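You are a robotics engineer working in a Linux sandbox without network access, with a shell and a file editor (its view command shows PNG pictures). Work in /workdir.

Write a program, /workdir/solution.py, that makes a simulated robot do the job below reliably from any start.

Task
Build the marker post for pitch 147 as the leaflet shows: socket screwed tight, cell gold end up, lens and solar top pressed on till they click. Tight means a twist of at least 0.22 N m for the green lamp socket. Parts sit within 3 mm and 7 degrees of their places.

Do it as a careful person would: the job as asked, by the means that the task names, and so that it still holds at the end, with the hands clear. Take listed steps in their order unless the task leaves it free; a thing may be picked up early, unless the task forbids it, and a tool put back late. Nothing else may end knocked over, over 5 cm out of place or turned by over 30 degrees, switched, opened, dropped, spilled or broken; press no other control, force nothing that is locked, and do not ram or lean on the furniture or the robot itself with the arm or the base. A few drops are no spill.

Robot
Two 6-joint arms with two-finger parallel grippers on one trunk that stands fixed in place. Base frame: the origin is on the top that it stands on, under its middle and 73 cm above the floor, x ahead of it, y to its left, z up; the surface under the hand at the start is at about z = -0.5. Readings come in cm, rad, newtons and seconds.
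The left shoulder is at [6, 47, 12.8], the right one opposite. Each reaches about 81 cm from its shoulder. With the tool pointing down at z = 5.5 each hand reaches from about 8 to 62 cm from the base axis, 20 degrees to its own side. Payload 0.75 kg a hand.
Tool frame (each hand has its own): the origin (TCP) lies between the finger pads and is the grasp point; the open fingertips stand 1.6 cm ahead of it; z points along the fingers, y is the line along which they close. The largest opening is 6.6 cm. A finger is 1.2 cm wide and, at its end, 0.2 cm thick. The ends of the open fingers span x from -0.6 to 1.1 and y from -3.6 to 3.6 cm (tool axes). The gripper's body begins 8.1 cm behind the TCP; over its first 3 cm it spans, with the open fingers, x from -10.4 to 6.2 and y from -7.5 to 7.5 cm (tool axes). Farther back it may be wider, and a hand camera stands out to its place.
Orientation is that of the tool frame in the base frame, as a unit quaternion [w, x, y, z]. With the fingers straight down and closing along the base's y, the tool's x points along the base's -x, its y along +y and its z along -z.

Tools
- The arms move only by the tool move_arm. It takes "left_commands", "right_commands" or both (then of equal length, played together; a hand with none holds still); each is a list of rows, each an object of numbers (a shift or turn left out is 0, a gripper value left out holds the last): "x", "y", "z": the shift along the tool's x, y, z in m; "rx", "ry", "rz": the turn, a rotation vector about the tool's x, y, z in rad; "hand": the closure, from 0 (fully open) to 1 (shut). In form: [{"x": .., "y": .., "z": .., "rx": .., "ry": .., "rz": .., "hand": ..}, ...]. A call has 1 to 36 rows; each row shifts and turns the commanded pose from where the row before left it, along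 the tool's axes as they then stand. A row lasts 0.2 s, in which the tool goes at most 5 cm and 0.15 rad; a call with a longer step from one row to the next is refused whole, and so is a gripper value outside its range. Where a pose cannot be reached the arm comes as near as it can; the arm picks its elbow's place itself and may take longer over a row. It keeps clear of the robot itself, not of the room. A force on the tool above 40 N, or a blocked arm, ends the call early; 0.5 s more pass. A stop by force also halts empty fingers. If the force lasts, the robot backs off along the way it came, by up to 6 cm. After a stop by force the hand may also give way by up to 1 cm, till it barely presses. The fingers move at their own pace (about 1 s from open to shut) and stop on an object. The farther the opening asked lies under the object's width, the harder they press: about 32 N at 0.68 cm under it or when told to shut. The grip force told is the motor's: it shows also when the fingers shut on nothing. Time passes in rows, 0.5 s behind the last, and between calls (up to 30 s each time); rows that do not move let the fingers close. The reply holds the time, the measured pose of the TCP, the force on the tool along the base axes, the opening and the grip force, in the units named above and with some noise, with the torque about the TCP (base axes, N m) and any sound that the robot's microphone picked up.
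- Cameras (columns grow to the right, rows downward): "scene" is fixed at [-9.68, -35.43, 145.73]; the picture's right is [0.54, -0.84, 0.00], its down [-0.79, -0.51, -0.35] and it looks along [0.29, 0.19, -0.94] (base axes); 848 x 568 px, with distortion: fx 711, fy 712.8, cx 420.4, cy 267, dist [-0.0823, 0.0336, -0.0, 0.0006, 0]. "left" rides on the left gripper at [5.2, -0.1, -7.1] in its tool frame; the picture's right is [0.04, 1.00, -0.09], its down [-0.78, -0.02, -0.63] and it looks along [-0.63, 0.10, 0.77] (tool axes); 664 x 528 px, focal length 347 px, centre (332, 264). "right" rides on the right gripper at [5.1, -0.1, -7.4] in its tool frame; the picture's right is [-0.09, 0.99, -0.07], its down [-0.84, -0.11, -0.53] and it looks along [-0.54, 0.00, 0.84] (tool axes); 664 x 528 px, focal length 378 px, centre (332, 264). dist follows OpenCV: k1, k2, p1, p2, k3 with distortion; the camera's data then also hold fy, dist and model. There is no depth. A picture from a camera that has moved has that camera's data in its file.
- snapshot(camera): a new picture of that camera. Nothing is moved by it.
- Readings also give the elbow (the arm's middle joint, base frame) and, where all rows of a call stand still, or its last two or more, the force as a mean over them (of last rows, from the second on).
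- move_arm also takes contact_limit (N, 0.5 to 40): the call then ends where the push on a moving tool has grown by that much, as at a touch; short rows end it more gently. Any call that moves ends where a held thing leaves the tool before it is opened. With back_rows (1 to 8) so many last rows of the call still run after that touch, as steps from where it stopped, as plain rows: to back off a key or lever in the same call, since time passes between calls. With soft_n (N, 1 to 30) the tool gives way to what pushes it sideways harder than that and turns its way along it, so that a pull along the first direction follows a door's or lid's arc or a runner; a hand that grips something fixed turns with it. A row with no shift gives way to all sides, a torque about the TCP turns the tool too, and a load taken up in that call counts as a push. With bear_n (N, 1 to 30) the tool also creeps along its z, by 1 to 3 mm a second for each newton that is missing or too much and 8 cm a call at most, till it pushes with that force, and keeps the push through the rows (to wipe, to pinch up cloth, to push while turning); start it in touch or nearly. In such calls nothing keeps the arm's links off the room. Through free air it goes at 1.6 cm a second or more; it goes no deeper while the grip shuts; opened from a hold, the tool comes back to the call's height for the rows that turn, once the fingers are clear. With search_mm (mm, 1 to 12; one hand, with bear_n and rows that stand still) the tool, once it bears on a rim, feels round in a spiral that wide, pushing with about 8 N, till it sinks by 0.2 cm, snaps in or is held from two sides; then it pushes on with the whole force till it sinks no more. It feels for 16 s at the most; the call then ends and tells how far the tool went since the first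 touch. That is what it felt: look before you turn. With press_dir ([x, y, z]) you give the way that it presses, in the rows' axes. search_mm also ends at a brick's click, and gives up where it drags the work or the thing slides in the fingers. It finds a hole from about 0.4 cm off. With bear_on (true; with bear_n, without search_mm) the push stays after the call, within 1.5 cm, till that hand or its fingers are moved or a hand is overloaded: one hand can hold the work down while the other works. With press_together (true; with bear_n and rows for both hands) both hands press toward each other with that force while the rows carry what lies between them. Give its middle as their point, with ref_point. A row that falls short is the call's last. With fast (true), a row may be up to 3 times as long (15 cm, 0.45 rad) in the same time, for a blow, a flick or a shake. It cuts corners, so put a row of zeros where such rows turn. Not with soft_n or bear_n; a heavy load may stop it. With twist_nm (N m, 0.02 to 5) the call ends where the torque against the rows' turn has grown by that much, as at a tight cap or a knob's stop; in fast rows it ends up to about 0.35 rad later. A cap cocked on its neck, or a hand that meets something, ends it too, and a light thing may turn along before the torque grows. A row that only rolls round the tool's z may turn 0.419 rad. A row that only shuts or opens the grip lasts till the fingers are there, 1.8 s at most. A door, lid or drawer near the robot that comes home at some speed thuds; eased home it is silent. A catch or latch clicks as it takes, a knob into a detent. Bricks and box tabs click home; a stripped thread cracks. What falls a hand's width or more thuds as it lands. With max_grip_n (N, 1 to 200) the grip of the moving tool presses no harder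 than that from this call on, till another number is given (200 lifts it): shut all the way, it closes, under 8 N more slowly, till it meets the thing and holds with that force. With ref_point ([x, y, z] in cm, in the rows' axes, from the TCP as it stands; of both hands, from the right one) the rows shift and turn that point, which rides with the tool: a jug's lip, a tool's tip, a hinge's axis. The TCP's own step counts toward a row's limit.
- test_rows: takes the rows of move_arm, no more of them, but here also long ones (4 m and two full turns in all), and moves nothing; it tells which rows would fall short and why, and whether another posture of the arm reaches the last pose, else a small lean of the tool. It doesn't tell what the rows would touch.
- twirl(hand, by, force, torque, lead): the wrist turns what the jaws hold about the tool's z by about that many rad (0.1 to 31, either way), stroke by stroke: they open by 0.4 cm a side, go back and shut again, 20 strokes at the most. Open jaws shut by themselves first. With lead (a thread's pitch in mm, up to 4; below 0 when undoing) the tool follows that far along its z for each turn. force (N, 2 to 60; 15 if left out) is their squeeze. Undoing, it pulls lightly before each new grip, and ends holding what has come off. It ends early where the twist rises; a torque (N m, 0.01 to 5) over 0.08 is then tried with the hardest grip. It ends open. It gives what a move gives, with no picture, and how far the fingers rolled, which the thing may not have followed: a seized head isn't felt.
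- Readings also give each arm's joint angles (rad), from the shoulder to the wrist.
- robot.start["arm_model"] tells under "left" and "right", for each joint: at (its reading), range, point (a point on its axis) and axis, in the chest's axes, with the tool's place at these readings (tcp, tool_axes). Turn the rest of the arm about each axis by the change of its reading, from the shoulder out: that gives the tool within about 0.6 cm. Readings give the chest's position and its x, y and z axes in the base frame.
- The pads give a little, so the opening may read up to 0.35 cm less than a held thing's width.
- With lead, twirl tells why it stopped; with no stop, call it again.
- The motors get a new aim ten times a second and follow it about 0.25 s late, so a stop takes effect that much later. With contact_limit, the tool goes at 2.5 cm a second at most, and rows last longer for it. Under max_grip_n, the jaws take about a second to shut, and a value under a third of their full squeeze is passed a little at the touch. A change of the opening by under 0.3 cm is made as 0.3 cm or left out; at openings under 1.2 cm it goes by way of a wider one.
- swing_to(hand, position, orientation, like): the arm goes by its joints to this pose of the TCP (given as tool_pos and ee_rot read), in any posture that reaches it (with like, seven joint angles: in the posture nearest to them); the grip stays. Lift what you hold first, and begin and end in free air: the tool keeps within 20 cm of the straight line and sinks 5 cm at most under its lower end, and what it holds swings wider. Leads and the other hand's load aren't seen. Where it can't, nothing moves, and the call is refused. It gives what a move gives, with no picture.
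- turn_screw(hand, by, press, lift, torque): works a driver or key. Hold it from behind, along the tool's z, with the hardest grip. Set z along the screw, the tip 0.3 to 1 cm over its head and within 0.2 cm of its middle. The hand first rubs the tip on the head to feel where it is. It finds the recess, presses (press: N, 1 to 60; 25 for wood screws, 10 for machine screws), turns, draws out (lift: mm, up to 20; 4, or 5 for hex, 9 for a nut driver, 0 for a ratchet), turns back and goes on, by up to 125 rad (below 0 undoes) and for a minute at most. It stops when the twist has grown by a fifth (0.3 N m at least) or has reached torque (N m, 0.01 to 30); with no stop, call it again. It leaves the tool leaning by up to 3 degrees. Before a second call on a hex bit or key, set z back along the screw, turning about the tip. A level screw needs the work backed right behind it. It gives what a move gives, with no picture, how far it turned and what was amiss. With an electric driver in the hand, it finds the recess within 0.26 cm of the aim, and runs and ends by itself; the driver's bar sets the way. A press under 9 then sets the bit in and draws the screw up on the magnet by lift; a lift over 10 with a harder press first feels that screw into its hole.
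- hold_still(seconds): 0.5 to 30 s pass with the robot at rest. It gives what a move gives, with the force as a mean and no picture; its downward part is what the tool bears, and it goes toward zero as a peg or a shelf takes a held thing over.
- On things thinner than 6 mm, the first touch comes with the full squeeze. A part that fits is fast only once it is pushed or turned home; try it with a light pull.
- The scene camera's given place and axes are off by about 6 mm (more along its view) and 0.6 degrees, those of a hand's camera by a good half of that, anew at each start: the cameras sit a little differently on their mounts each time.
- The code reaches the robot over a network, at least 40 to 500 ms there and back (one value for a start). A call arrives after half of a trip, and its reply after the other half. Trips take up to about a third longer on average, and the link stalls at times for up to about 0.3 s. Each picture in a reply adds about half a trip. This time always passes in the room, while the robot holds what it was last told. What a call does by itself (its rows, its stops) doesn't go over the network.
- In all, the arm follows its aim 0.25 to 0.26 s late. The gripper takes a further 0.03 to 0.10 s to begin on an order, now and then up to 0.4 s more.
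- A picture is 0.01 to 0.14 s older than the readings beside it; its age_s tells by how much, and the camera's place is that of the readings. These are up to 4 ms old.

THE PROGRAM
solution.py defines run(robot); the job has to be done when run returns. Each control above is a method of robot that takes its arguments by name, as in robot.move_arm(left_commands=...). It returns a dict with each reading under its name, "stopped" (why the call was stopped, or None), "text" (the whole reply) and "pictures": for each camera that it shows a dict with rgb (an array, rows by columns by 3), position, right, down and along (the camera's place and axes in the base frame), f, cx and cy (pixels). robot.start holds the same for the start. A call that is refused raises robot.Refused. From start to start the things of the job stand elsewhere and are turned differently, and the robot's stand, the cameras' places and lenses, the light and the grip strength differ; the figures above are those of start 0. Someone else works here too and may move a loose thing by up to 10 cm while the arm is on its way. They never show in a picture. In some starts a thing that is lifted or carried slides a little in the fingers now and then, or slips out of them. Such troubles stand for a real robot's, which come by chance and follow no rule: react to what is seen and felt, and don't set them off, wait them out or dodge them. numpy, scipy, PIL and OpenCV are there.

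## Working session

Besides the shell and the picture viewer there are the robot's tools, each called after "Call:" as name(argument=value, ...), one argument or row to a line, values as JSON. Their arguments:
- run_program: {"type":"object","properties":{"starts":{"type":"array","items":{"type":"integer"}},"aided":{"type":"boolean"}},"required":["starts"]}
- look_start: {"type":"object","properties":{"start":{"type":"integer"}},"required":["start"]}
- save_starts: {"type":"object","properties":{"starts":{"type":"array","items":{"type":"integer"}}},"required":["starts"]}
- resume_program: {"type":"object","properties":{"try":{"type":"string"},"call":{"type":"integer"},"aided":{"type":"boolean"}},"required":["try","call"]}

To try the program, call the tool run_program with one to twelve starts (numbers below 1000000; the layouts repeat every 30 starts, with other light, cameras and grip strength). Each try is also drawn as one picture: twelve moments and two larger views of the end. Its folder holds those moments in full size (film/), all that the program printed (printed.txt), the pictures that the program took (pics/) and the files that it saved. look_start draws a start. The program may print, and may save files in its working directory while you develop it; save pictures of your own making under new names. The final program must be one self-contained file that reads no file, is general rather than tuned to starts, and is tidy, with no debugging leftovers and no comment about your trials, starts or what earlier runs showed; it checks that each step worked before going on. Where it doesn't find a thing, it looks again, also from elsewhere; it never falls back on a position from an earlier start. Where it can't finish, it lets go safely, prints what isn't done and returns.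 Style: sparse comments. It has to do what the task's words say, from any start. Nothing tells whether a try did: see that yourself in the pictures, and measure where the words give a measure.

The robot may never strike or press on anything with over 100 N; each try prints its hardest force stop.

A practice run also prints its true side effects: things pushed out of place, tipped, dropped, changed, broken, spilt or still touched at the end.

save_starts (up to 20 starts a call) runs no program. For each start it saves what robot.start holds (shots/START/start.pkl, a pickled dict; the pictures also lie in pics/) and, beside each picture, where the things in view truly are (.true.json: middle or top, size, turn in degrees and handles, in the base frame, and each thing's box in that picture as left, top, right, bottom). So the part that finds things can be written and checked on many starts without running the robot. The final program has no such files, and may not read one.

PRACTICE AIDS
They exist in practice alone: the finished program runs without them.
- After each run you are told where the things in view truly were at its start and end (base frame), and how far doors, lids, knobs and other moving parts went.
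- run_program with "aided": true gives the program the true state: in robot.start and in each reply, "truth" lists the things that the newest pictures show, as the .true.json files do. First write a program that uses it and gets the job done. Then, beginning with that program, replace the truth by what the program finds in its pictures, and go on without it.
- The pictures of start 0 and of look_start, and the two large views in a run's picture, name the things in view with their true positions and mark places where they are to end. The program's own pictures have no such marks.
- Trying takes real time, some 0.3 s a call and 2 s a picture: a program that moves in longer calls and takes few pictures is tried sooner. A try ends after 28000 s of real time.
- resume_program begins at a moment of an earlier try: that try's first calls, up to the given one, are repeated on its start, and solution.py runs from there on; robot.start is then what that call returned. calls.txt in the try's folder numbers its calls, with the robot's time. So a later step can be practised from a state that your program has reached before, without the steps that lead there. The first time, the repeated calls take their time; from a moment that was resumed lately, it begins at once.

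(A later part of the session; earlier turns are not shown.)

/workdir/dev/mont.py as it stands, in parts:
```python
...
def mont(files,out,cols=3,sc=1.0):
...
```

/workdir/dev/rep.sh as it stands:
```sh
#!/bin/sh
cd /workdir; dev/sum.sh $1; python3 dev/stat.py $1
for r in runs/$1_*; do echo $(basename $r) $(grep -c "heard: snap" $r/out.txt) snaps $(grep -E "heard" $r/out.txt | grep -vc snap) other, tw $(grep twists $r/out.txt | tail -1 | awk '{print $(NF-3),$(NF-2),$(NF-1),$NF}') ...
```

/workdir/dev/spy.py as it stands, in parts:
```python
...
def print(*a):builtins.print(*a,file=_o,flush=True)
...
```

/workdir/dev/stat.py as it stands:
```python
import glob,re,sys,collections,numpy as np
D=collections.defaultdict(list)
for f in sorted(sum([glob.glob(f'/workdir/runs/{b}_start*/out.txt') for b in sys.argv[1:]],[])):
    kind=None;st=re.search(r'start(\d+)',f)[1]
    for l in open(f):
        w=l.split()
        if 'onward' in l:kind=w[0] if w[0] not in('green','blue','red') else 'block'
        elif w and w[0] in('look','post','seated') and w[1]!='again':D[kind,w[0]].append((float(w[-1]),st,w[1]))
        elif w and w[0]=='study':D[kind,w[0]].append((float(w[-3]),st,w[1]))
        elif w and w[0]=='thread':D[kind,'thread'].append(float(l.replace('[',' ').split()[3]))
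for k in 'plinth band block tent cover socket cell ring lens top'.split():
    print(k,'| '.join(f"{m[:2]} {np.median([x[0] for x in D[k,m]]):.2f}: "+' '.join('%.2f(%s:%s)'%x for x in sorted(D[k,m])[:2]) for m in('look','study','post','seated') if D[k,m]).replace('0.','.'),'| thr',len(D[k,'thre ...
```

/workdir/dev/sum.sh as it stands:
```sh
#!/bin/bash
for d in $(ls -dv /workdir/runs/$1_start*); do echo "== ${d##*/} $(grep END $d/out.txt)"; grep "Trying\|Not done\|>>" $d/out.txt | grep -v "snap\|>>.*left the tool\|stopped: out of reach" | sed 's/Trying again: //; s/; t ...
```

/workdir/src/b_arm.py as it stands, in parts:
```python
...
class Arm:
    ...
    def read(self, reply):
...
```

```bash
cd /workdir && dev/rep.sh 024; for s in 104 105 106 107; do echo == $s; grep -B4 -A5 "Trying again" runs/023_start$s/out.txt | cut -c1-130; done
```

```text
== 024_start108 END calls 1121 shots 142 cpu 83 wall 2719
== 024_start109 END calls 1107 shots 142 cpu 84 wall 2651
== 024_start110 END calls 1327 shots 168 cpu 89 wall 3008
 the fingers missed the band. | 2x the left arm : the held thing left the tool |
== 024_start111 END calls 1282 shots 167 cpu 96 wall 3115
 the green is no longer where it was. | move_arm heard: thud | the left arm : the held thing left the tool |
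== 024_start112 END calls 1192 shots 152 cpu 87 wall 2524
== 024_start113 END calls 1195 shots 158 cpu 88 wall 2927
 the plinth is no longer where it was. | the post is not where it was. |
== 024_start115 END calls 1180 shots 150 cpu 86 wall 2575
 the green is no longer where it was. |
== 024_start116 END calls 1107 shots 140 cpu 82 wall 2263
== 024_start118 END calls 1186 shots 149 cpu 91 wall 2583
== 024_start119 END calls 1086 shots 148 cpu 86 wall 2483
 the blue is no longer where it was. |
plinth lo .61: .09(113:139) .39(110:141)| st .61: .52(110:152) .54(116:171)| po .56: .45(115:165) .52(108:205)| se .66: .58(115:183) .59(119:176) | thr 10 / 10
band lo .65: .41(110:198) .50(110:195)| st .57: .47(119:198) .48(109:416)| po .56: .46(119:429) .47(118:448)| se .67: .46(115:478) .55(113:277) | thr 20 / 20
block lo .70: .04(111:238) .09(119:280)| st .60: .48(115:257) .50(110:352)| po .57: .00(113:365) .48(110:459)| se .62: .50(111:322) .50(116:317) | thr 31 / 30
tent lo .81: .70(110:602) .72(116:496)| st .64: .55(112:525) .58(119:465)| po .54: .40(112:534) .46(113:593)| se .67: .61(116:534) .61(119:489) | thr 10 / 10
cover lo .64: .52(119:502) .55(110:662)| st .54: .46(119:527) .48(115:562)| po .51: .44(116:562) .45(108:572)| se .55: .51(110:705) .52(113:658) | thr 11 / 10
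socket lo .46: .35(113:668) .38(111:675)| st .62: .51(118:610) .53(111:693)| po .43: .31(110:917) .33(110:784)| se .56: .50(111:710) .52(115:624) | thr 10 / 10
cell lo .51: .39(109:877) .43(110:1051)| st .58: .42(110:1093) .44(110:1080)| po .40: .31(115:966) .37(110:1066)| se .46: .38(113:988) .42(108:915) | thr 11 / 10
ring lo .48: .36(110:1116) .36(116:917)| st .62: .56(112:990) .58(112:994)| po .39: .31(115:1014) .33(111:1109)| se .52: .45(109:960) .47(111:1125) | thr 10 / 10
lens lo .55: .42(109:971) .47(108:984)| st .42: .35(108:997) .35(116:976)| po .34: .23(111:1156) .25(111:1152)| se .46: .29(115:1077) .41(108:1017) | thr 10 / 10
top lo .50: .38(112:1090) .39(109:1043)| st .55: .45(110:1276) .47(115:1136)| po .44: .24(110:1285) .29(111:1234)| se .56: .40(112:1157) .42(118:1155) | thr 10 / 10
024_start108 2 snaps 0 other, tw 0.26 0.34 0.38 0.49] push 28.0 36.0 The marker post is built.
024_start109 2 snaps 0 other, tw 0.34 0.36 0.45 0.45] push 28.0 30.0 The marker post is built.
024_start110 2 snaps 0 other, tw 4.83 [0. 0.59 0.75] push 56.0 22.0 The marker post is built.
024_start111 2 snaps 1 other, tw [0. 0.23 0.42 0.49] push 28.0 28.0 The marker post is built.
024_start112 2 snaps 0 other, tw 0.3 0.37 0.39 0.43] push 32.0 28.0 The marker post is built.
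024_start113 2 snaps 0 other, tw 0.27 0.36 0.41 0.49] push 32.0 32.0 The marker post is built.
024_start115 2 snaps 0 other, tw 0.31 0.36 0.31 0.36] push 32.0 24.0 The marker post is built.
024_start116 2 snaps 0 other, tw 0.33 0.37 0.5 0.59] push 22.0 36.0 The marker post is built.
024_start118 2 snaps 0 other, tw 0.32 0.33 0.35 0.33] push 28.0 26.0 The marker post is built.
024_start119 2 snaps 0 other, tw 0.29 0.39 0.5 ] push 28.0 22.0 The marker post is built.
== 104
 grasp 1.0 right 42
  look 387 [-0.07  0.02  0.07] 0.69
  look 390 [-0.16  0.29  0.02] 0.63
  grip 397 4.84 4.93 [ 0.55 -0.41 -1.16]
Trying again: the red is not in the fingers.
   >> 402 move_arm stopped in row 1 (right hand): the held thing left the tool; the commanded pose is now the measured one
Trying again: the left arm stopped: stopped in row 1 (right hand): the held thing left the tool; the commanded pose is now the mea
  spot red 0 [ 14.7 -23.1   1.6] 0.66
  orient red False
red 431 [ 14.7 -23.1   1.6] 0 onward 1.0 right
 grasp 1.0 right 42
  look 435 [-0.02  0.26  0.09] 0.63
--
  look 528 [-0.05  0.38  0.1 ] 0.81
  look 531 [ 0.05 -0.03  0.08] 0.71
  grip 539 4.84 4.93 [ 0.19 -0.1  -0.45]
   >> 540 move_arm stopped in row 6 (right hand): the held thing left the tool; the commanded pose is now the measured one
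Trying again: the right arm stopped: stopped in row 6 (right hand): the held thing left the tool; the commanded pose is now the me
  spot tent 0 [ 56.3 -11.7   1.6] 0.72
  orient tent False
tent 565 [ 56.3 -11.7   1.6] 0 onward 1.0 right
 grasp 1.0 right 42
  look 570 [0.34 0.12 0.06] 0.78
== 105
  look 441 [ 0.08  0.   -0.25] 0.58
  grip 449 4.94 5.06 [1.5 0.3 0.8]
  study 452 [-0.8 -0.3  1.2  0.   2.5 -0.1] 0.59 0.57 4.94
   >> 453 move_arm stopped in row 14 (right hand): the held thing left the tool; the commanded pose is now the measured one
Trying again: the right arm stopped: stopped in row 14 (right hand): the held thing left the tool; the commanded pose is now the m
  spot band 0 [ 44.6 -15.4   0.5] 0.56
band 481 [ 44.6 -15.4   0.5] 0 onward 1.0 right
 grasp 1.0 right 42
  look 484 [ 0.08  0.15 -0.14] 0.63
  look 487 [ 0.05  0.11 -0.14] 0.65
== 106
  grip 372 4.75 4.85 [ 0.03  0.17 -0.01]
  study 375 [-0.22 -0.09  0.14 -0.23  0.56 -0.29] 0.62 0.62 4.75
   >> 376 move_arm heard: thud
   >> 376 move_arm stopped in row 29 (right hand): the held thing left the tool; the commanded pose is now the measured one
Trying again: the right arm stopped: stopped in row 29 (right hand): the held thing left the tool; the commanded pose is now the m
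  spot green 0 [  6.1 -19.1   1.6] 0.67
  orient green False
green 402 [  6.1 -19.1   1.6] 0 onward 1.0 right
 grasp 1.0 right 42
  look 405 [0.13 0.2  0.05] 0.74
== 107
  grip 358 4.44 4.55 [-0.62 -0.5  -0.73]
  study 361 [ 0.   -0.04  0.17  0.31  1.04  0.38] 0.65 0.64 4.44
   >> 362 move_arm heard: thud
   >> 362 move_arm stopped in row 15 (left hand): the held thing left the tool; the commanded pose is now the measured one
Trying again: the left arm stopped: stopped in row 15 (left hand): the held thing left the tool; the commanded pose is now the mea
  spot green 0 [11.2  1.2  1.5] 0.52
  orient green False
green 388 [11.2  1.2  1.5] 0 onward 0.83 right
 grasp 0.83 right 45
  look 393 [-0.06  0.1   0.03] 0.68
  look 396 [-0.03  0.18  0.12] 0.68
  grip 404 4.44 4.55 [-0.1  1.1  2.4]
   >> 405 move_arm stopped in row 5 (right hand): the held thing left the tool; the commanded pose is now the measured one
Trying again: the right arm stopped: stopped in row 5 (right hand): the held thing left the tool; the commanded pose is now the me
  spot green 0 [11.5  1.   1.5] 0.53
  orient green False
green 436 [11.5  1.   1.5] 0 onward 0.86 right
 grasp 0.86 right 45
  look 442 [-0.38 -0.02  0.01] 0.68
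```

```bash
cd /workdir && grep -B12 -A12 "post 365" runs/024_start113/out.txt | cut -c1-150; echo; grep -B6 -A5 "seated 427" runs/023_start99/out.txt | cut -c1-150; echo; grep -B6 -A12 "fingers missed" runs/024_start110/out.txt | cut -c1-150; grep -E "twists|idle|stroke" runs/024_start110/out.txt | cut -c1-250; grep -A32 " press" runs/024_start110/out.txt | head -36| cut -c1-100; python3 - <<'E'
import cv2
from dev.mont import mont
mont([cv2.imread(f'/workdir/runs/{r}.jpg') for r in('024_start113/d0365','023_start99/d0427','021_start10/d0383','023_start102/d0592','024_start110/d0198','024_start111/d1156')],'/tmp/m.png',3,.8)
E
```

```text
   lower 323 -7.2 [-0.98 -0.53  0.04  0.29 -0.26 -0.42] [-0.3  0.7  3. ]
   lower 324 -9.4 [-0.2   0.13 -0.57  0.18 -0.19 -0.51] [ 1.1 -1.   0.9]
   lower 325 -11.6 [-0.72  0.03 -1.04  0.18 -0.24 -0.54] [-0.2 -1.3  1.4]
   lower 326 -13.8 [-0.49  0.11  0.16  0.27 -0.1  -0.61] [-0.1 -0.5  2.2]
  seated 331 [ 0.5  -0.61  0.15] 0.1 0.58
blue 336 [45.1  0.7  1.5] 0 onward 0.1 right
 grasp 1.0 right -25
  look 342 [-0.46 -0.05 -0.18] 0.67
  look 345 [-0.11  0.25 -0.33] 0.64
  grip 357 4.33 4.45 [0.  0.2 1.7]
  study 360 [-0.03  0.04 -0.18 -0.14  0.57  0.3 ] 0.73 0.72 4.33
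  study 365 [-0.01  0.06 -0.06  0.15 -0.58 -0.02] 0.76 0.76 4.33
  post 365 [0. 0. 0.] 0.0 0.0
Trying again: the post is not where it was.
  landing 5 0.8573498346719595 [23.9 13.3  0. ]
  study 372 [-0.01 -0.07  0.09 -0.    0.47  0.02] 0.75 0.75 4.33
  post again [33.  -7.  10.6] 0.4272337691686285
blue 402 [23.9 13.3  1.5] 0 onward 0.89 left
 grasp 0.89 left 45
  look 407 [ 0.4 -2.1  0. ] 0.76
  look 410 [ 0.26  0.01 -0.01] 0.75
  grip 417 4.33 4.45 [-0.33 -0.91 -0.7 ]
  study 420 [ 0.05  0.02  0.31 -0.11  0.52 -0.01] 0.56 0.56 4.33
  study 425 [-0.02  0.01 -0.03 -0.01 -0.05 -0.02] 0.57 0.57 4.33
  post 425 [ 0.33 -1.13  0.13] -0.1 0.5

  study 418 [ 0.02  0.21  0.13 -0.78  0.65 -0.53] 0.69 0.68 4.32
   thread [ 0.5 -0.2 -5.2 -0.8 -0.8 -0. ]
   lower 419 -2.4 [-0.3  0.   1.5  0.  -0.2  0. ] [-0.3 -1.   1.3]
   lower 420 -4.2 [-0.03  0.79 -0.41  0.11 -0.05 -0.17] [-1.2 -0.7  0.4]
   lower 421 -6.0 [-0.38  0.15 -0.12 -0.16 -0.09  0.06] [ 0.5 -0.2  1.3]
   lower 422 -7.8 [ 0.06  0.26 -0.13 -0.18 -0.09 -0.04] [ 0.1 -0.1  0.6]
  seated 427 [0. 0. 0.] 0.0 0.0
  post 448 [ 0.56  0.31 -0.64] -0.3 0.38
  on post red 0.54 -0.01 0.1
band 452 [49.  -9.   0.6] 0 onward 0.11 right
 grasp 0.11 right 22
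  look 458 [-0.05  0.18 -0.  ] 0.82

  seated 186 [-0.32 -0.3  -0.71] 0.1 0.7
band 191 [29.6 49.5  0.6] 0 onward 0.95 left
 grasp 0.95 left 45
  look 195 [ 0.5  1.6 -0.2] 0.5
  look 198 [ 0.3   0.34 -0.21] 0.41
  grip 208 0.0 5.32 [-0.43 -0.08  0.62]
Trying again: the fingers missed the band.
  spot band 0 [25.2 53.4  0.5] 0.41
band 238 [25.2 53.4  0.5] 0 onward 0.95 left
 grasp 0.95 left 45
  look 242 [ 0.28 -0.52 -0.15] 0.56
  look 245 [-0.1   0.03 -0.3 ] 0.56
  grip 252 5.21 5.32 [ 0.12 -0.18  0.1 ]
  study 255 [-0.7 -0.   1.2  0.4 -0.1  0.1] 0.48 0.47 5.21
  study 260 [-0.03  0.06 -0.32 -0.27  0.7  -0.04] 0.59 0.59 5.21
  post 260 [-0.41  0.2  -0.01] -0.3 0.54
  study 265 [-0.1   0.05  0.1   0.11  0.05 -0.14] 0.55 0.55 5.21
  post 265 [ 0.05  0.28 -0.07] 0.3 0.52
   lower 269 -0.6 [ 0.4 -0.2  1.8  0.4  0.4 -0.1] [ 0.8 -0.2  0.8]
 stroke left -48.0 171
  idle [0.07 0.07 0.06 0.06 0.   0.04 0.07 0.05 0.09 0.08]
  twists 806 4.94 [ 0.    0.07  0.04  0.07  0.02  0.04  0.06 -0.01 -0.02 -0.02  0.01  0.01  0.05  0.04  0.01  0.07  0.01  0.09  0.03  0.03]
  twists 832 4.87 [ 0.    0.05  0.09  0.01  0.05  0.05  0.05  0.    0.   -0.02 -0.02  0.04  0.04  0.06  0.03  0.07  0.08  0.03  0.08  0.05]
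  twists 859 4.89 [ 0.    0.04  0.08  0.09  0.06  0.05  0.01  0.01  0.   -0.02 -0.01 -0.01  0.01  0.07  0.06  0.05  0.05  0.07  0.04  0.03]
  twists 885 4.91 [ 0.    0.06  0.05  0.07  0.07  0.03  0.05  0.01  0.01 -0.04  0.02  0.03  0.04  0.06 -0.01  0.01  0.05  0.05  0.07  0.05]
  twists 912 4.87 [0.   0.1  0.05 0.03 0.07 0.04 0.   0.03 0.01 0.   0.03 0.04 0.07 0.08 0.02 0.06 0.03 0.11 0.1  0.03 0.03]
  twists 938 4.94 [ 0.    0.04  0.05  0.04  0.02  0.05  0.03  0.01  0.01 -0.09  0.03  0.05  0.05  0.05  0.02  0.07  0.06  0.05  0.04  0.  ]
  twists 964 4.87 [ 0.    0.05  0.07  0.06  0.05  0.01  0.02  0.03  0.    0.03  0.02  0.03 -0.01  0.05  0.02  0.04  0.06  0.05  0.01  0.08]
  twists 992 4.89 [ 0.    0.04  0.03  0.08  0.09  0.06  0.02  0.01  0.01 -0.02 -0.01  0.01  0.01  0.03  0.05  0.05  0.08  0.03  0.    0.02]
  twists 1022 4.91 [ 0.    0.06  0.02  0.03  0.06  0.02  0.01 -0.02 -0.01  0.    0.01 -0.01  0.04  0.07  0.01  0.04  0.13  0.1   0.14  0.17  0.2   0.22  0.32]
  twists 1031 4.83 [0.   0.59 0.75]
 press left 0.2903392960633788 140.0
  post 1218 [ 1.3  1.  -0.2] -0.0 0.28
   push 1222 0.0 [ 0.8 -2.3  1.1] [ 1.4 -2.6  2.8] 4.6
   push 1223 2.0 [ 0.6 -1.7  1. ] [ 1.5 -3.9  3.4] 4.6
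   push 1224 4.0 [-0.02 -0.45  0.95] [ 1.8 -3.4  5.7] 4.6
   push 1225 6.0 [-0.6   0.54  0.85] [ 3.1 -5.4  8.1] 4.6
   push 1226 8.0 [-0.7   0.44  0.85] [ 2.3 -3.5  6.6] 4.6
   push 1227 10.0 [-0.68  0.63  0.75] [ 1.7 -2.6  6.1] 4.6
   push 1228 12.0 [-0.78  0.72  0.75] [ 1.5 -2.7  7.2] 4.6
   push 1229 14.0 [-0.92  0.93  0.85] [ 0.6 -2.1  7.4] 4.6
   push 1230 16.0 [-1.   1.2  1. ] [ 0.2 -2.2  8.8] 4.6
   push 1231 18.0 [-0.96  1.14  0.95] [ 0.8 -2.6  9.4] 4.6
   push 1232 20.0 [-0.33  0.18  0.44] [-0.4 -0.7  9.8] 4.6
   push 1233 22.0 [-0.25  0.23  0.42] [-0.9 -1.9 11.6] 4.6
   push 1234 24.0 [-0.28  0.13  0.32] [-0.5  0.2 13.5] 4.6
   push 1235 26.0 [-0.17 -0.01  0.34] [ 0.9 -3.1 16.3] 4.6
   push 1236 28.0 [-0.    0.1   0.13] [ 0.2 -2.1 16.9] 4.6
   push 1237 30.0 [-0.18  0.22  0.22] [ 0.1 -2.2 16.6] 4.6
   push 1238 32.0 [-0.18  0.22  0.22] [ 0.7 -3.8 19.6] 4.6
   push 1239 34.0 [-0.28  0.32  0.22] [ 1.  -5.2 19.6] 4.6
   push 1240 36.0 [-0.31  0.3   0.23] [ 2.1 -4.2 20.1] 4.6
   push 1241 38.0 [-0.41  0.47  0.21] [ 0.2 -2.1 19.6] 4.6
   push 1242 40.0 [-0.31  0.5   0.2 ] [ 2.  -4.6 22.7] 4.6
   push 1243 42.0 [-0.2   0.27  0.11] [ 2.8 -6.3 23.6] 4.6
   push 1244 44.0 [-0.36  0.24  0.02] [ 0.5 -3.5 23.9] 4.6
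   push 1245 46.0 [-0.36  0.24  0.02] [ 1.9 -3.8 25.5] 4.6
   push 1246 48.0 [-0.58  0.81 -0.01] [ 0.3 -3.1 24.8] 4.62
   push 1247 50.0 [-0.58  0.81 -0.01] [ 2.7 -5.7 28.1] 4.62
   push 1248 52.0 [-0.67  0.84 -0.01] [ 1.7 -4.  26.8] 4.6
   push 1249 54.0 [-0.67  0.83 -0.11] [ 1.4 -3.7 28.3] 4.6
   >> 1250 move_arm heard: snap
   push 1250 56.0 [-0.05 -0.76 -0.71] [ 2.3 -7.6 29.8] 4.6
  post 1254 [-0.07  0.86 -0.54] -0.0 0.29
--
 press left 0.28859257830118124 140.0
  post 1301 [-0.53 -0.26  0.35] -0.0 0.69
```

View /tmp/m.png

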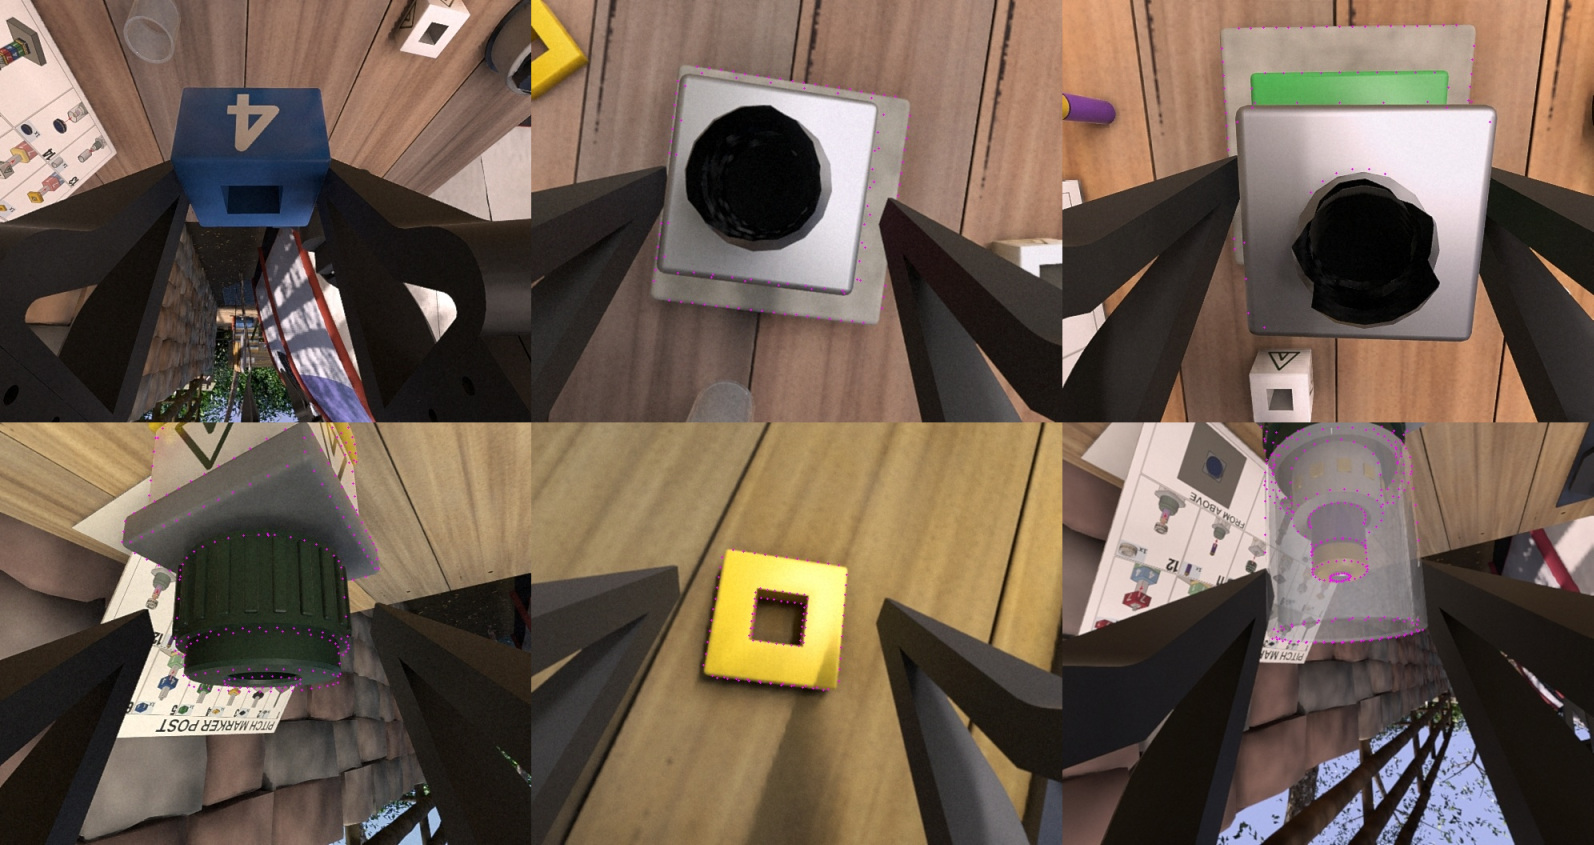

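```bash
cd /workdir && python3 - <<'E'
import glob,re,collections
C=collections.Counter()
for f in sorted(glob.glob('runs/02[134]*/out.txt')):
    s=open(f).read()
    for m in re.finditer(r'^(\w+) (\d+) \[.*onward (\S+) \S+\n grasp (\S+) \w+ (\S+)\n((?:  .*\n)*)',s,re.M):
        k,n,on,e,t,body=m.groups();sq=k not in('socket','cell','ring','lens','top')
        placed='  post' in body
        C[sq,int(t),'place' if placed else 'relay']+=1
        if placed and (sq and int(t)<30 or not sq and int(t)>-30 or body.count('thread')>1):print(f[5:-8],k,n,on,e,t,'threads',body.count('thread'),re.findall(r'post \d+ (\[.*?\]) \S+ (\S+)',body)[:3])
print(sorted(C.items()))
E
```

```text
021_start0 band 432 0.65 0.65 22 threads 1 [('[-0.2  -0.06  0.03]', '0.44'), ('[-0.81 -0.06  0.06]', '0.57')]
021_start10 green 337 0.65 0.65 22 threads 1 [('[-0.4  1.3 -0.1]', '0.47'), ('[ 0.21 -0.46 -0.11]', '0.53'), ('[-0.05  0.21  0.15]', '0.38')]
021_start2 plinth 179 0.97 0.97 42 threads 4 [('[0.18 0.04 0.2 ]', '0.65'), ('[-0.15  0.06  0.02]', '0.55'), ('[0.38 0.04 0.13]', '0.58')]
021_start2 red 471 0.58 0.58 32 threads 2 [('[0.61 0.15 0.05]', '0.65'), ('[-0.36 -0.49  0.01]', '0.53'), ('[-0.36  0.4  -0.02]', '0.65')]
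021_start24 top 1088 0.94 0.94 -40 threads 5 [('[ 0.9  1.6 -0.1]', '0.26'), ('[0.03 0.53 0.01]', '0.27'), ('[-0.48  0.32 -0.04]', '0.25')]
021_start3 tent 571 0.25 0.25 22 threads 1 [('[ 0.26 -0.17 -0.09]', '0.47'), ('[-0.1  -0.31 -0.09]', '0.51')]
023_start103 band 413 -9 0.43 -10 threads 1 [('[0.11 0.14 0.02]', '0.55'), ('[0.27 0.2  0.22]', '0.51')]
023_start103 tent 459 0.52 0.52 22 threads 1 [('[-0.43 -0.29 -0.01]', '0.39'), ('[-0.04  0.35 -0.02]', '0.51')]
023_start94 tent 511 0.65 0.65 22 threads 1 [('[-0.78  0.1  -0.  ]', '0.37'), ('[ 0.51  0.15 -0.11]', '0.54')]
023_start99 red 360 0.76 0.76 32 threads 2 [('[-0.66 -0.03  0.04]', '0.64'), ('[-0.61 -0.07 -0.01]', '0.47'), ('[ 0.17 -0.31 -0.13]', '0.52')]
023_start99 band 452 0.11 0.11 22 threads 1 [('[-0.26  0.09  0.09]', '0.56'), ('[-0.17  0.39  0.22]', '0.48')]
024_start109 green 354 0.39 0.39 22 threads 1 [('[-0.2  -0.18 -0.02]', '0.51'), ('[ 0.39  0.53 -0.06]', '0.55')]
024_start110 cell 1042 0.92 0.92 -40 threads 2 [('[-1.3  0.3 -0. ]', '0.37'), ('[0.12 0.28 0.14]', '0.39'), ('[-0.15 -0.32  0.26]', '0.38')]
024_start111 red 465 0.19 0.19 39 threads 2 [('[0.57 0.03 0.03]', '0.65'), ('[ 0.35  0.16 -0.08]', '0.53'), ('[-0.23 -0.09  0.01]', '0.55')]
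024_start113 blue 336 0.1 1.0 -25 threads 0 [('[0. 0. 0.]', '0.0')]
024_start118 cover 514 1.0 1.0 42 threads 2 [('[-0.13  0.64  0.04]', '0.53'), ('[-0.05  0.36 -0.04]', '0.51'), ('[-0.06  0.34  0.  ]', '0.53')]
[((False, -45, 'place'), 22), ((False, -40, 'place'), 128), ((False, -40, 'relay'), 1), ((False, -25, 'relay'), 3), ((True, -40, 'relay'), 1), ((True, -25, 'place'), 1), ((True, -25, 'relay'), 18), ((True, -10, 'place'), 1), ((True, 20, 'relay'), 1), ((True, 22, 'place'), 7), ((True, 32, 'place'), 13), ((True, 32, 'relay'), 2), ((True, 39, 'place'), 6), ((True, 39, 'relay'), 1), ((True, 42, 'place'), 106), ((True, 42, 'relay'), 11), ((True, 45, 'place'), 107), ((True, 45, 'relay'), 5)]
```

```bash
cd /workdir && ls && wc -l src/*.py && cat mk && cat src/a_geom.py src/b_arm.py
```

```text
dev
mk
pics
py
runs
shots
solution.py
src
start0
  167 src/a_geom.py
  176 src/b_arm.py
  257 src/c_vision.py
  125 src/d_plan.py
   59 src/e_calib.py
  204 src/f_find.py
  176 src/g_bench.py
  216 src/h_handle.py
  362 src/i_job.py
 1742 total
#!/bin/sh
cd /workdir; cat src/[a-z]_*.py dev/spy.py > solution.py; python3 -c "import ast;ast.parse(open('solution.py').read())"
"""Builds the marker post in the order that its leaflet shows. Lengths are in cm, poses are 4 x 4 matrices."""
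import itertools
from collections import namedtuple
from contextlib import suppress
from functools import lru_cache

import cv2
import numpy as np
from numpy.linalg import inv, norm
from scipy.optimize import least_squares
from scipy.spatial.transform import Rotation

X, Y, Z = range(3)
UP = np.array([0., 0., 1.])
DEG = np.pi / 180
EYE = np.eye(4)
rng = np.random.default_rng(0)


class Trouble(Exception):
    """A step did not work."""


class Missing(Trouble):
    """A part cannot be had, so trying again will not help."""


# ---------------------------------------------------------------- geometry

def frame(axes, origin):
    pose = np.eye(4)
    pose[:3, :3], pose[:3, 3] = axes, origin
    return pose


def shift(x=0., y=0., z=0.):
    return frame(EYE[:3, :3], (x, y, z))


def spin(axis, angle):
    i, j = (axis + 1) % 3, (axis + 2) % 3
    pose = np.zeros(np.shape(angle) + (4, 4))
    pose[..., axis, axis] = pose[..., 3, 3] = 1
    pose[..., i, i] = pose[..., j, j] = np.cos(angle)
    pose[..., j, i] = np.sin(angle)
    pose[..., i, j] = -pose[..., j, i]
    return pose


def twist(v):
    return frame(cv2.Rodrigues(np.array(v[3:], float))[0], v[:3])


def untwist(pose):
    return np.r_[pose[:3, 3], Rotation.from_matrix(pose[:3, :3]).as_rotvec()]


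def apply(pose, points):
    return np.asarray(points) @ pose[:3, :3].T + pose[:3, 3]


def apply_each(poses, points):
    return points @ poses[..., :3, :3].swapaxes(-1, -2) + poses[..., None, :3, 3]


def unit(v):
    return v / np.maximum(norm(v, axis=-1, keepdims=True), 1e-9)


def yaw_of(pose):
    return np.arctan2(pose[1, 0], pose[0, 0])


def lean_of(pose):
    return np.arccos(np.clip(pose[2, 2], -1, 1))


def wrap(angle, period=2 * np.pi):
    return (angle + period / 2) % period - period / 2


def between(a, b, step=1.):
    """Poses on the straight way from a to b, without a."""
    v = untwist(inv(a) @ b)
    n = int(max(norm(v[:3]), 20 * norm(v[3:])) / step) + 1
    return np.array([a @ twist(v * i / n) for i in range(1, n + 1)])


Box = namedtuple("Box", "pose half radius")


def distance(boxes, points):
    """Signed distance from each point to the nearest box; a box's upright edges are rounded by its radius."""
    flat = points.reshape(-1, 3)
    nearest = np.full(len(flat), 99.)
    for box in boxes:
        d = abs((flat - box.pose[:3, 3]) @ box.pose[:3, :3]) - box.half
        out = np.maximum(d, 0)
        side = np.hypot(out[:, X], out[:, Y]) + np.minimum(np.maximum(d[:, X], d[:, Y]), 0) - box.radius
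        gap = np.hypot(np.maximum(side, 0), out[:, Z]) + np.minimum(np.maximum(side, d[:, Z]), 0)
        nearest = np.minimum(nearest, gap)
    return nearest.reshape(points.shape[:-1])


# ---------------------------------------------------------------- the parts

Solid = namedtuple("Solid", "square r z0 z1 hole bevel")


def sleeve(r, height):
    return Solid(True, r, 0, height, 1.04, .13),


SHAPES = {
    "foot": (Solid(True, 7.95, 0, 3.5, 0, .4), Solid(True, .975, 3.5, 21.4, 0, .05),
             Solid(False, .48, 21.4, 22.8, 0, .08)),
    "plinth": sleeve(2.8, 1.8), "band": sleeve(2.56, 1.2), "cover": sleeve(2.8, 1),
    "green": sleeve(2.4, 3.2), "blue": sleeve(2.4, 3.2), "red": sleeve(2.4, 3.2), "tent": sleeve(2.4, 3.2),
    "socket": (Solid(False, 2.31, 0, 2.2, 0, .01), Solid(False, .52, 0, 0, 0, 0),
               Solid(False, 2.05, 2.2, 3.02, 1.06, .01)),
    "cell": (Solid(False, .877, 0, 4.06, 0, .02), Solid(False, .877, 4.06, 4.75, 0, .02),
             Solid(False, .33, 4.75, 4.92, 0, 0)),
    "ring": (Solid(False, 1.49, 0, 1.58, .93, .04),),
    "lens": (Solid(False, 2.415, 0, 5.11, 2.195, 0),),
    "top": (Solid(False, 2.76, .55, 1.76, 0, .22), Solid(False, 1.9, 0, .55, 0, .05),
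            *(Solid(False, r, 1.8, 1.8, 0, 0) for r in (2.33, 1.63, .85))),
}


class Thing:
    """A part or the foot. Its frame has the origin in the middle of its underside and z along its axis."""

    def __init__(self, kind, pose, scale):
        self.kind, self.pose, self.scale = kind, pose, scale
        self.fitted, self.relays = False, 0

    @property
    def shape(self):
        return [Solid(s.square, *(self.scale * v for v in s[1:])) for s in SHAPES[self.kind]]

    @property
    def square(self):
        return SHAPES[self.kind][0].square

    @property
    def radius(self):
        return self.shape[0].r

    @property
    def height(self):
        return self.shape[-1].z1

    @property
    def tipped(self):
        """Quarter turns by which it is from upright."""
        return round(lean_of(self.pose) / (90 * DEG))

    @property
    def middle(self):
        return apply(self.pose, UP * self.height / 2)

    def boxes(self):
        solids = self.shape if self.kind == "foot" else [Solid(self.square, self.radius, 0, self.height, 0, 0)]
        return [Box(self.pose @ shift(z=(s.z0 + s.z1) / 2), (s.r * s.square, s.r * s.square, (s.z1 - s.z0) / 2),
                    s.r * (not s.square)) for s in solids]


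# ---------------------------------------------------------------- the arms

LOW = np.array([-3.054, -1.815, .035, -3.054, .1, -3.054])
HIGH = np.array([3.054, 1.22, 3.106, 3.054, 2.199, 3.054])
ELBOW, WRIST, HAND = shift(5.955, 0, 30), shift(z=30), shift(z=19.97)
MASSES = (.8, (4, 0, 21, 1)), (.75, (0, 0, 18, 1)), (.8, (-1.8, 0, -10.5, 1))
SAG = np.array([0, 2.1, 2.6, 17, 8, 0]) / 1000
PLAY = .0015
OPEN = 6.6
PINCH = np.array([.3, 0, 1.3])

# Balls (x, y, z, radius) that cover the links.
UPPER_BALLS = np.array([(0, 0, z, 4.5) for z in (12, 18, 24, 30)])
FORE_BALLS = np.array([(0, 0, z, 4.5) for z in (0, 6, 12, 18, 24, 30)])
HAND_BALLS = np.array([(-.5, 0, -16, 3.8), (-1.7, 0, -11.8, 3), (-5.5, 0, -12, 1.6)]
                      + [(0, y, -8.8, 2.3) for y in (-6, -3, 0, 3, 6)]
                      + [(x, y, z, 1.5) for x, z in ((-9.6, -11), (-7.8, -11.9)) for y in (-1, 1)])
FINGER_BALLS = np.array([(.3, .1, 1.1, .55), (.3, .5, 0, .85), (.3, 1, -1.6, 1.3),
                         (1.6, 1.4, -4, 1.5), (-1.2, 1.4, -4, 1.5), (0, 1.6, -6.2, 2.2)])


def chain(q):
    """Frames of upper arm, forearm and tool, seen from the shoulder."""
    a = np.moveaxis(q, -1, 0)
    upper = spin(Z, a[0]) @ spin(Y, a[1])
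    fore = upper @ ELBOW @ spin(Y, a[2])
    return upper, fore, fore @ WRIST @ spin(Z, a[3]) @ spin(Y, a[4]) @ spin(Z, a[5]) @ HAND


def unchain(tool):
    """Joint angles for a tool frame; the elbow is straight where it is too far away."""
    w = tool[..., :3, 3] - HAND[Z, 3] * tool[..., :3, Z]
    upper, kink, fore = norm(ELBOW[:3, 3]), np.arctan2(ELBOW[X, 3], ELBOW[Z, 3]), WRIST[Z, 3]
    bend = np.arccos(np.clip(((w * w).sum(-1) - upper ** 2 - fore ** 2) / (2 * upper * fore), -1, 1))
    waist = np.arctan2(w[..., Y], w[..., X])
    pitch = (np.arctan2(norm(w[..., :2], axis=-1), w[..., Z])
             - np.arctan2(fore * np.sin(bend), upper + fore * np.cos(bend)))
    m = spin(Y, -pitch - bend) @ spin(Z, -waist) @ tool
    return np.stack([waist, pitch - kink, bend + kink, np.arctan2(m[..., Y, Z], m[..., X, Z]),
                     np.arccos(np.clip(m[..., Z, Z], -1, 1)), np.arctan2(m[..., Z, Y], -m[..., Z, X])], -1)


def gravity(q, push=0.):
    """Joint torques that carry the arm's weight while the fingertips push down with so many newtons."""
    links = chain(q[..., None, :] + 1e-5 * np.eye(7, 6))
    energy = sum(.0981 * mass * (link @ centre)[..., Z] for link, (mass, centre) in zip(links, MASSES))
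    energy -= push / 100 * (links[2] @ np.r_[PINCH, 1])[..., Z]
    return (energy[..., :6] - energy[..., 6:]) / 1e-5


def leeway(q):
    """How far the joints are from their limits, the elbow from being straight and the wrist from the waist's axis."""
    pitch, bend = q[..., 1], q[..., 2]
    wrist = ELBOW[Z, 3] * np.sin(pitch) + ELBOW[X, 3] * np.cos(pitch) + WRIST[Z, 3] * np.sin(pitch + bend)
    return np.minimum(np.minimum(q - LOW, HIGH - q).min(-1), np.minimum((bend - .4) / 2, (wrist - 3) / 25))


def attitude(heading, tilt):
    """The tool pointing down, leaning by tilt so that the fingers point to the camera's side, which is heading."""
    return spin(Z, heading) @ spin(Y, np.pi - tilt) @ spin(Z, np.pi)


class Arm:
    def __init__(self, robot, side):
        self.robot, self.side = robot, side
        self.outward = 1 if side == "left" else -1
        self.shoulder = shift(6, 47 * self.outward, 12.81)
        self.errors = np.zeros(12)
        self.load = self.hold = None
        self.snapped, self.barred = False, []
        self.read(robot.start)
        self.aim = self.q + SAG * gravity(self.q)
        self.friction, self.sense = np.array([0, .0021, .002, 0, 0, 0]), np.zeros(6)
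        self.mount = self.told_mount = inv(self.told) @ camera_frame(robot.start["pictures"][side])

    def read(self, reply):
        axes = Rotation.from_quat(reply[self.side + "_ee_rot"], scalar_first=True).as_matrix()
        self.told = frame(axes, reply[self.side + "_tool_pos"])
        self.q = unchain(inv(self.shoulder) @ self.told)
        self.width = reply[self.side + "_grip_width"]
        self.force = np.array(reply[self.side + "_ft_force"])
        self.torque = np.array(reply[self.side + "_ft_torque"])
        self.snapped |= any("heard" in line and "snap" in line for line in reply["text"].splitlines())
        self.reply = reply

    def links(self, q, errors=None):
        """True link frames at the joint readings q; errors are those of the shoulder's frame and of the readings."""
        errors = self.errors if errors is None else errors
        base = self.shoulder @ twist(errors[:6])
        return [base @ link for link in chain(q + errors[6:])]

    def solve(self, tool):
        return unchain(inv(self.shoulder @ twist(self.errors[:6])) @ tool) - self.errors[6:]

    @property
    def tool(self):
        return self.links(self.q)[2]

    def hand_balls(self, width, fingers=True):
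        finger = FINGER_BALLS[0 if fingers else 3:] + [0, width / 2, 0, 0]
        return np.vstack([HAND_BALLS, np.r_[self.mount[:3, 3] - .3 * self.mount[:3, Z], .9],
                          finger, finger * [1, -1, 1, 1]])

    def balls(self, q, hand):
        sets = UPPER_BALLS, FORE_BALLS, hand
        centres = [apply_each(link, balls[:, :3]) for link, balls in zip(self.links(q), sets)]
        return np.concatenate(centres, -2), np.concatenate(sets)[:, 3]

    def rows(self, path):
        poses = chain(np.vstack([self.aim, path]))[2]
        rows = []
        for a, b in zip(poses, poses[1:]):
            for c in between(a, b, 2.9):
                rows.append(dict(zip(("x", "y", "z", "rx", "ry", "rz"),
                                     (untwist(inv(a) @ c) / [100, 100, 100, 1, 1, 1]).tolist())))
                a = c
        return rows

    def send(self, path, closure=None):
        """Plays joint aims as rows; a call that ends early or falls short is trouble."""
        rows = self.rows(path)
        if closure is not None:
            rows[0]["hand"] = float(closure)
        for i in range(0, len(rows), 36):
            reply = self.robot.move_arm(**{self.side + "_commands": rows[i:i + 36]})
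            self.read(reply)
            if reply["stopped"] or "out of reach" in reply["text"]:
                self.aim = self.q
                if "left the tool" not in reply["text"]:
                    self.barred.append(self.q)
                raise Trouble(f"the {self.side} arm stopped: {reply['stopped'] or 'out of reach'}")
        self.aim = path[-1]

    def follow(self, path, learn=.25):
        """Tracks joint readings, leading each joint by its dead band and learning from where it comes to rest."""
        path = np.asarray(path)
        weight = gravity(path)
        sense = np.tanh(np.diff(np.vstack([self.q, path]), axis=0) / .002)
        self.send(path + SAG * weight + (PLAY + self.friction * abs(weight)) * sense)
        short = np.clip(path[-1] - self.q, -.02, .02)
        self.aim = self.aim - learn * short
        turned = (self.friction > 0) & (self.sense * sense[-1] < -.5)
        self.friction[turned] = np.clip(self.friction + learn * short * sense[-1] / (abs(weight[-1]) + 3),
                                        .0005, .006)[turned]
        self.sense = sense[-1]

    def trace(self, tools, learn=.25):
        path = self.solve(np.array(tools))
        jump = abs(np.diff(np.vstack([self.q, path]), axis=0)).max()
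        if leeway(path).min() < min(.015, leeway(self.q) - .01) or jump > 1:
            raise Trouble(f"the {self.side} arm cannot go that way")
        self.follow(path, learn)

    def line(self, goal, step=1., learn=.25):
        self.trace(between(self.tool, goal, step), learn)

    def settle(self, goal, slack=(.1, .1, .1), turn=.012, tries=12):
        """Corrects until the pinch point is where the goal has it; slack is along the base's axes."""
        for _ in range(tries):
            miss = apply(self.tool, PINCH) - apply(goal, PINCH)
            if (abs(miss) < slack).all() and norm(untwist(inv(goal) @ self.tool)[3:]) < turn:
                return True
            self.line(goal, learn=.2)
        return False

    def grip(self, width):
        self.send([self.aim] * 3, closure=np.clip(1 - width / OPEN, 0, 1))

    def rest(self, seconds=.5):
        self.read(self.robot.hold_still(seconds=seconds))

    def look(self):
        self.rest()
        return View(self, self.robot.snapshot(camera=self.side)["pictures"][self.side])
```

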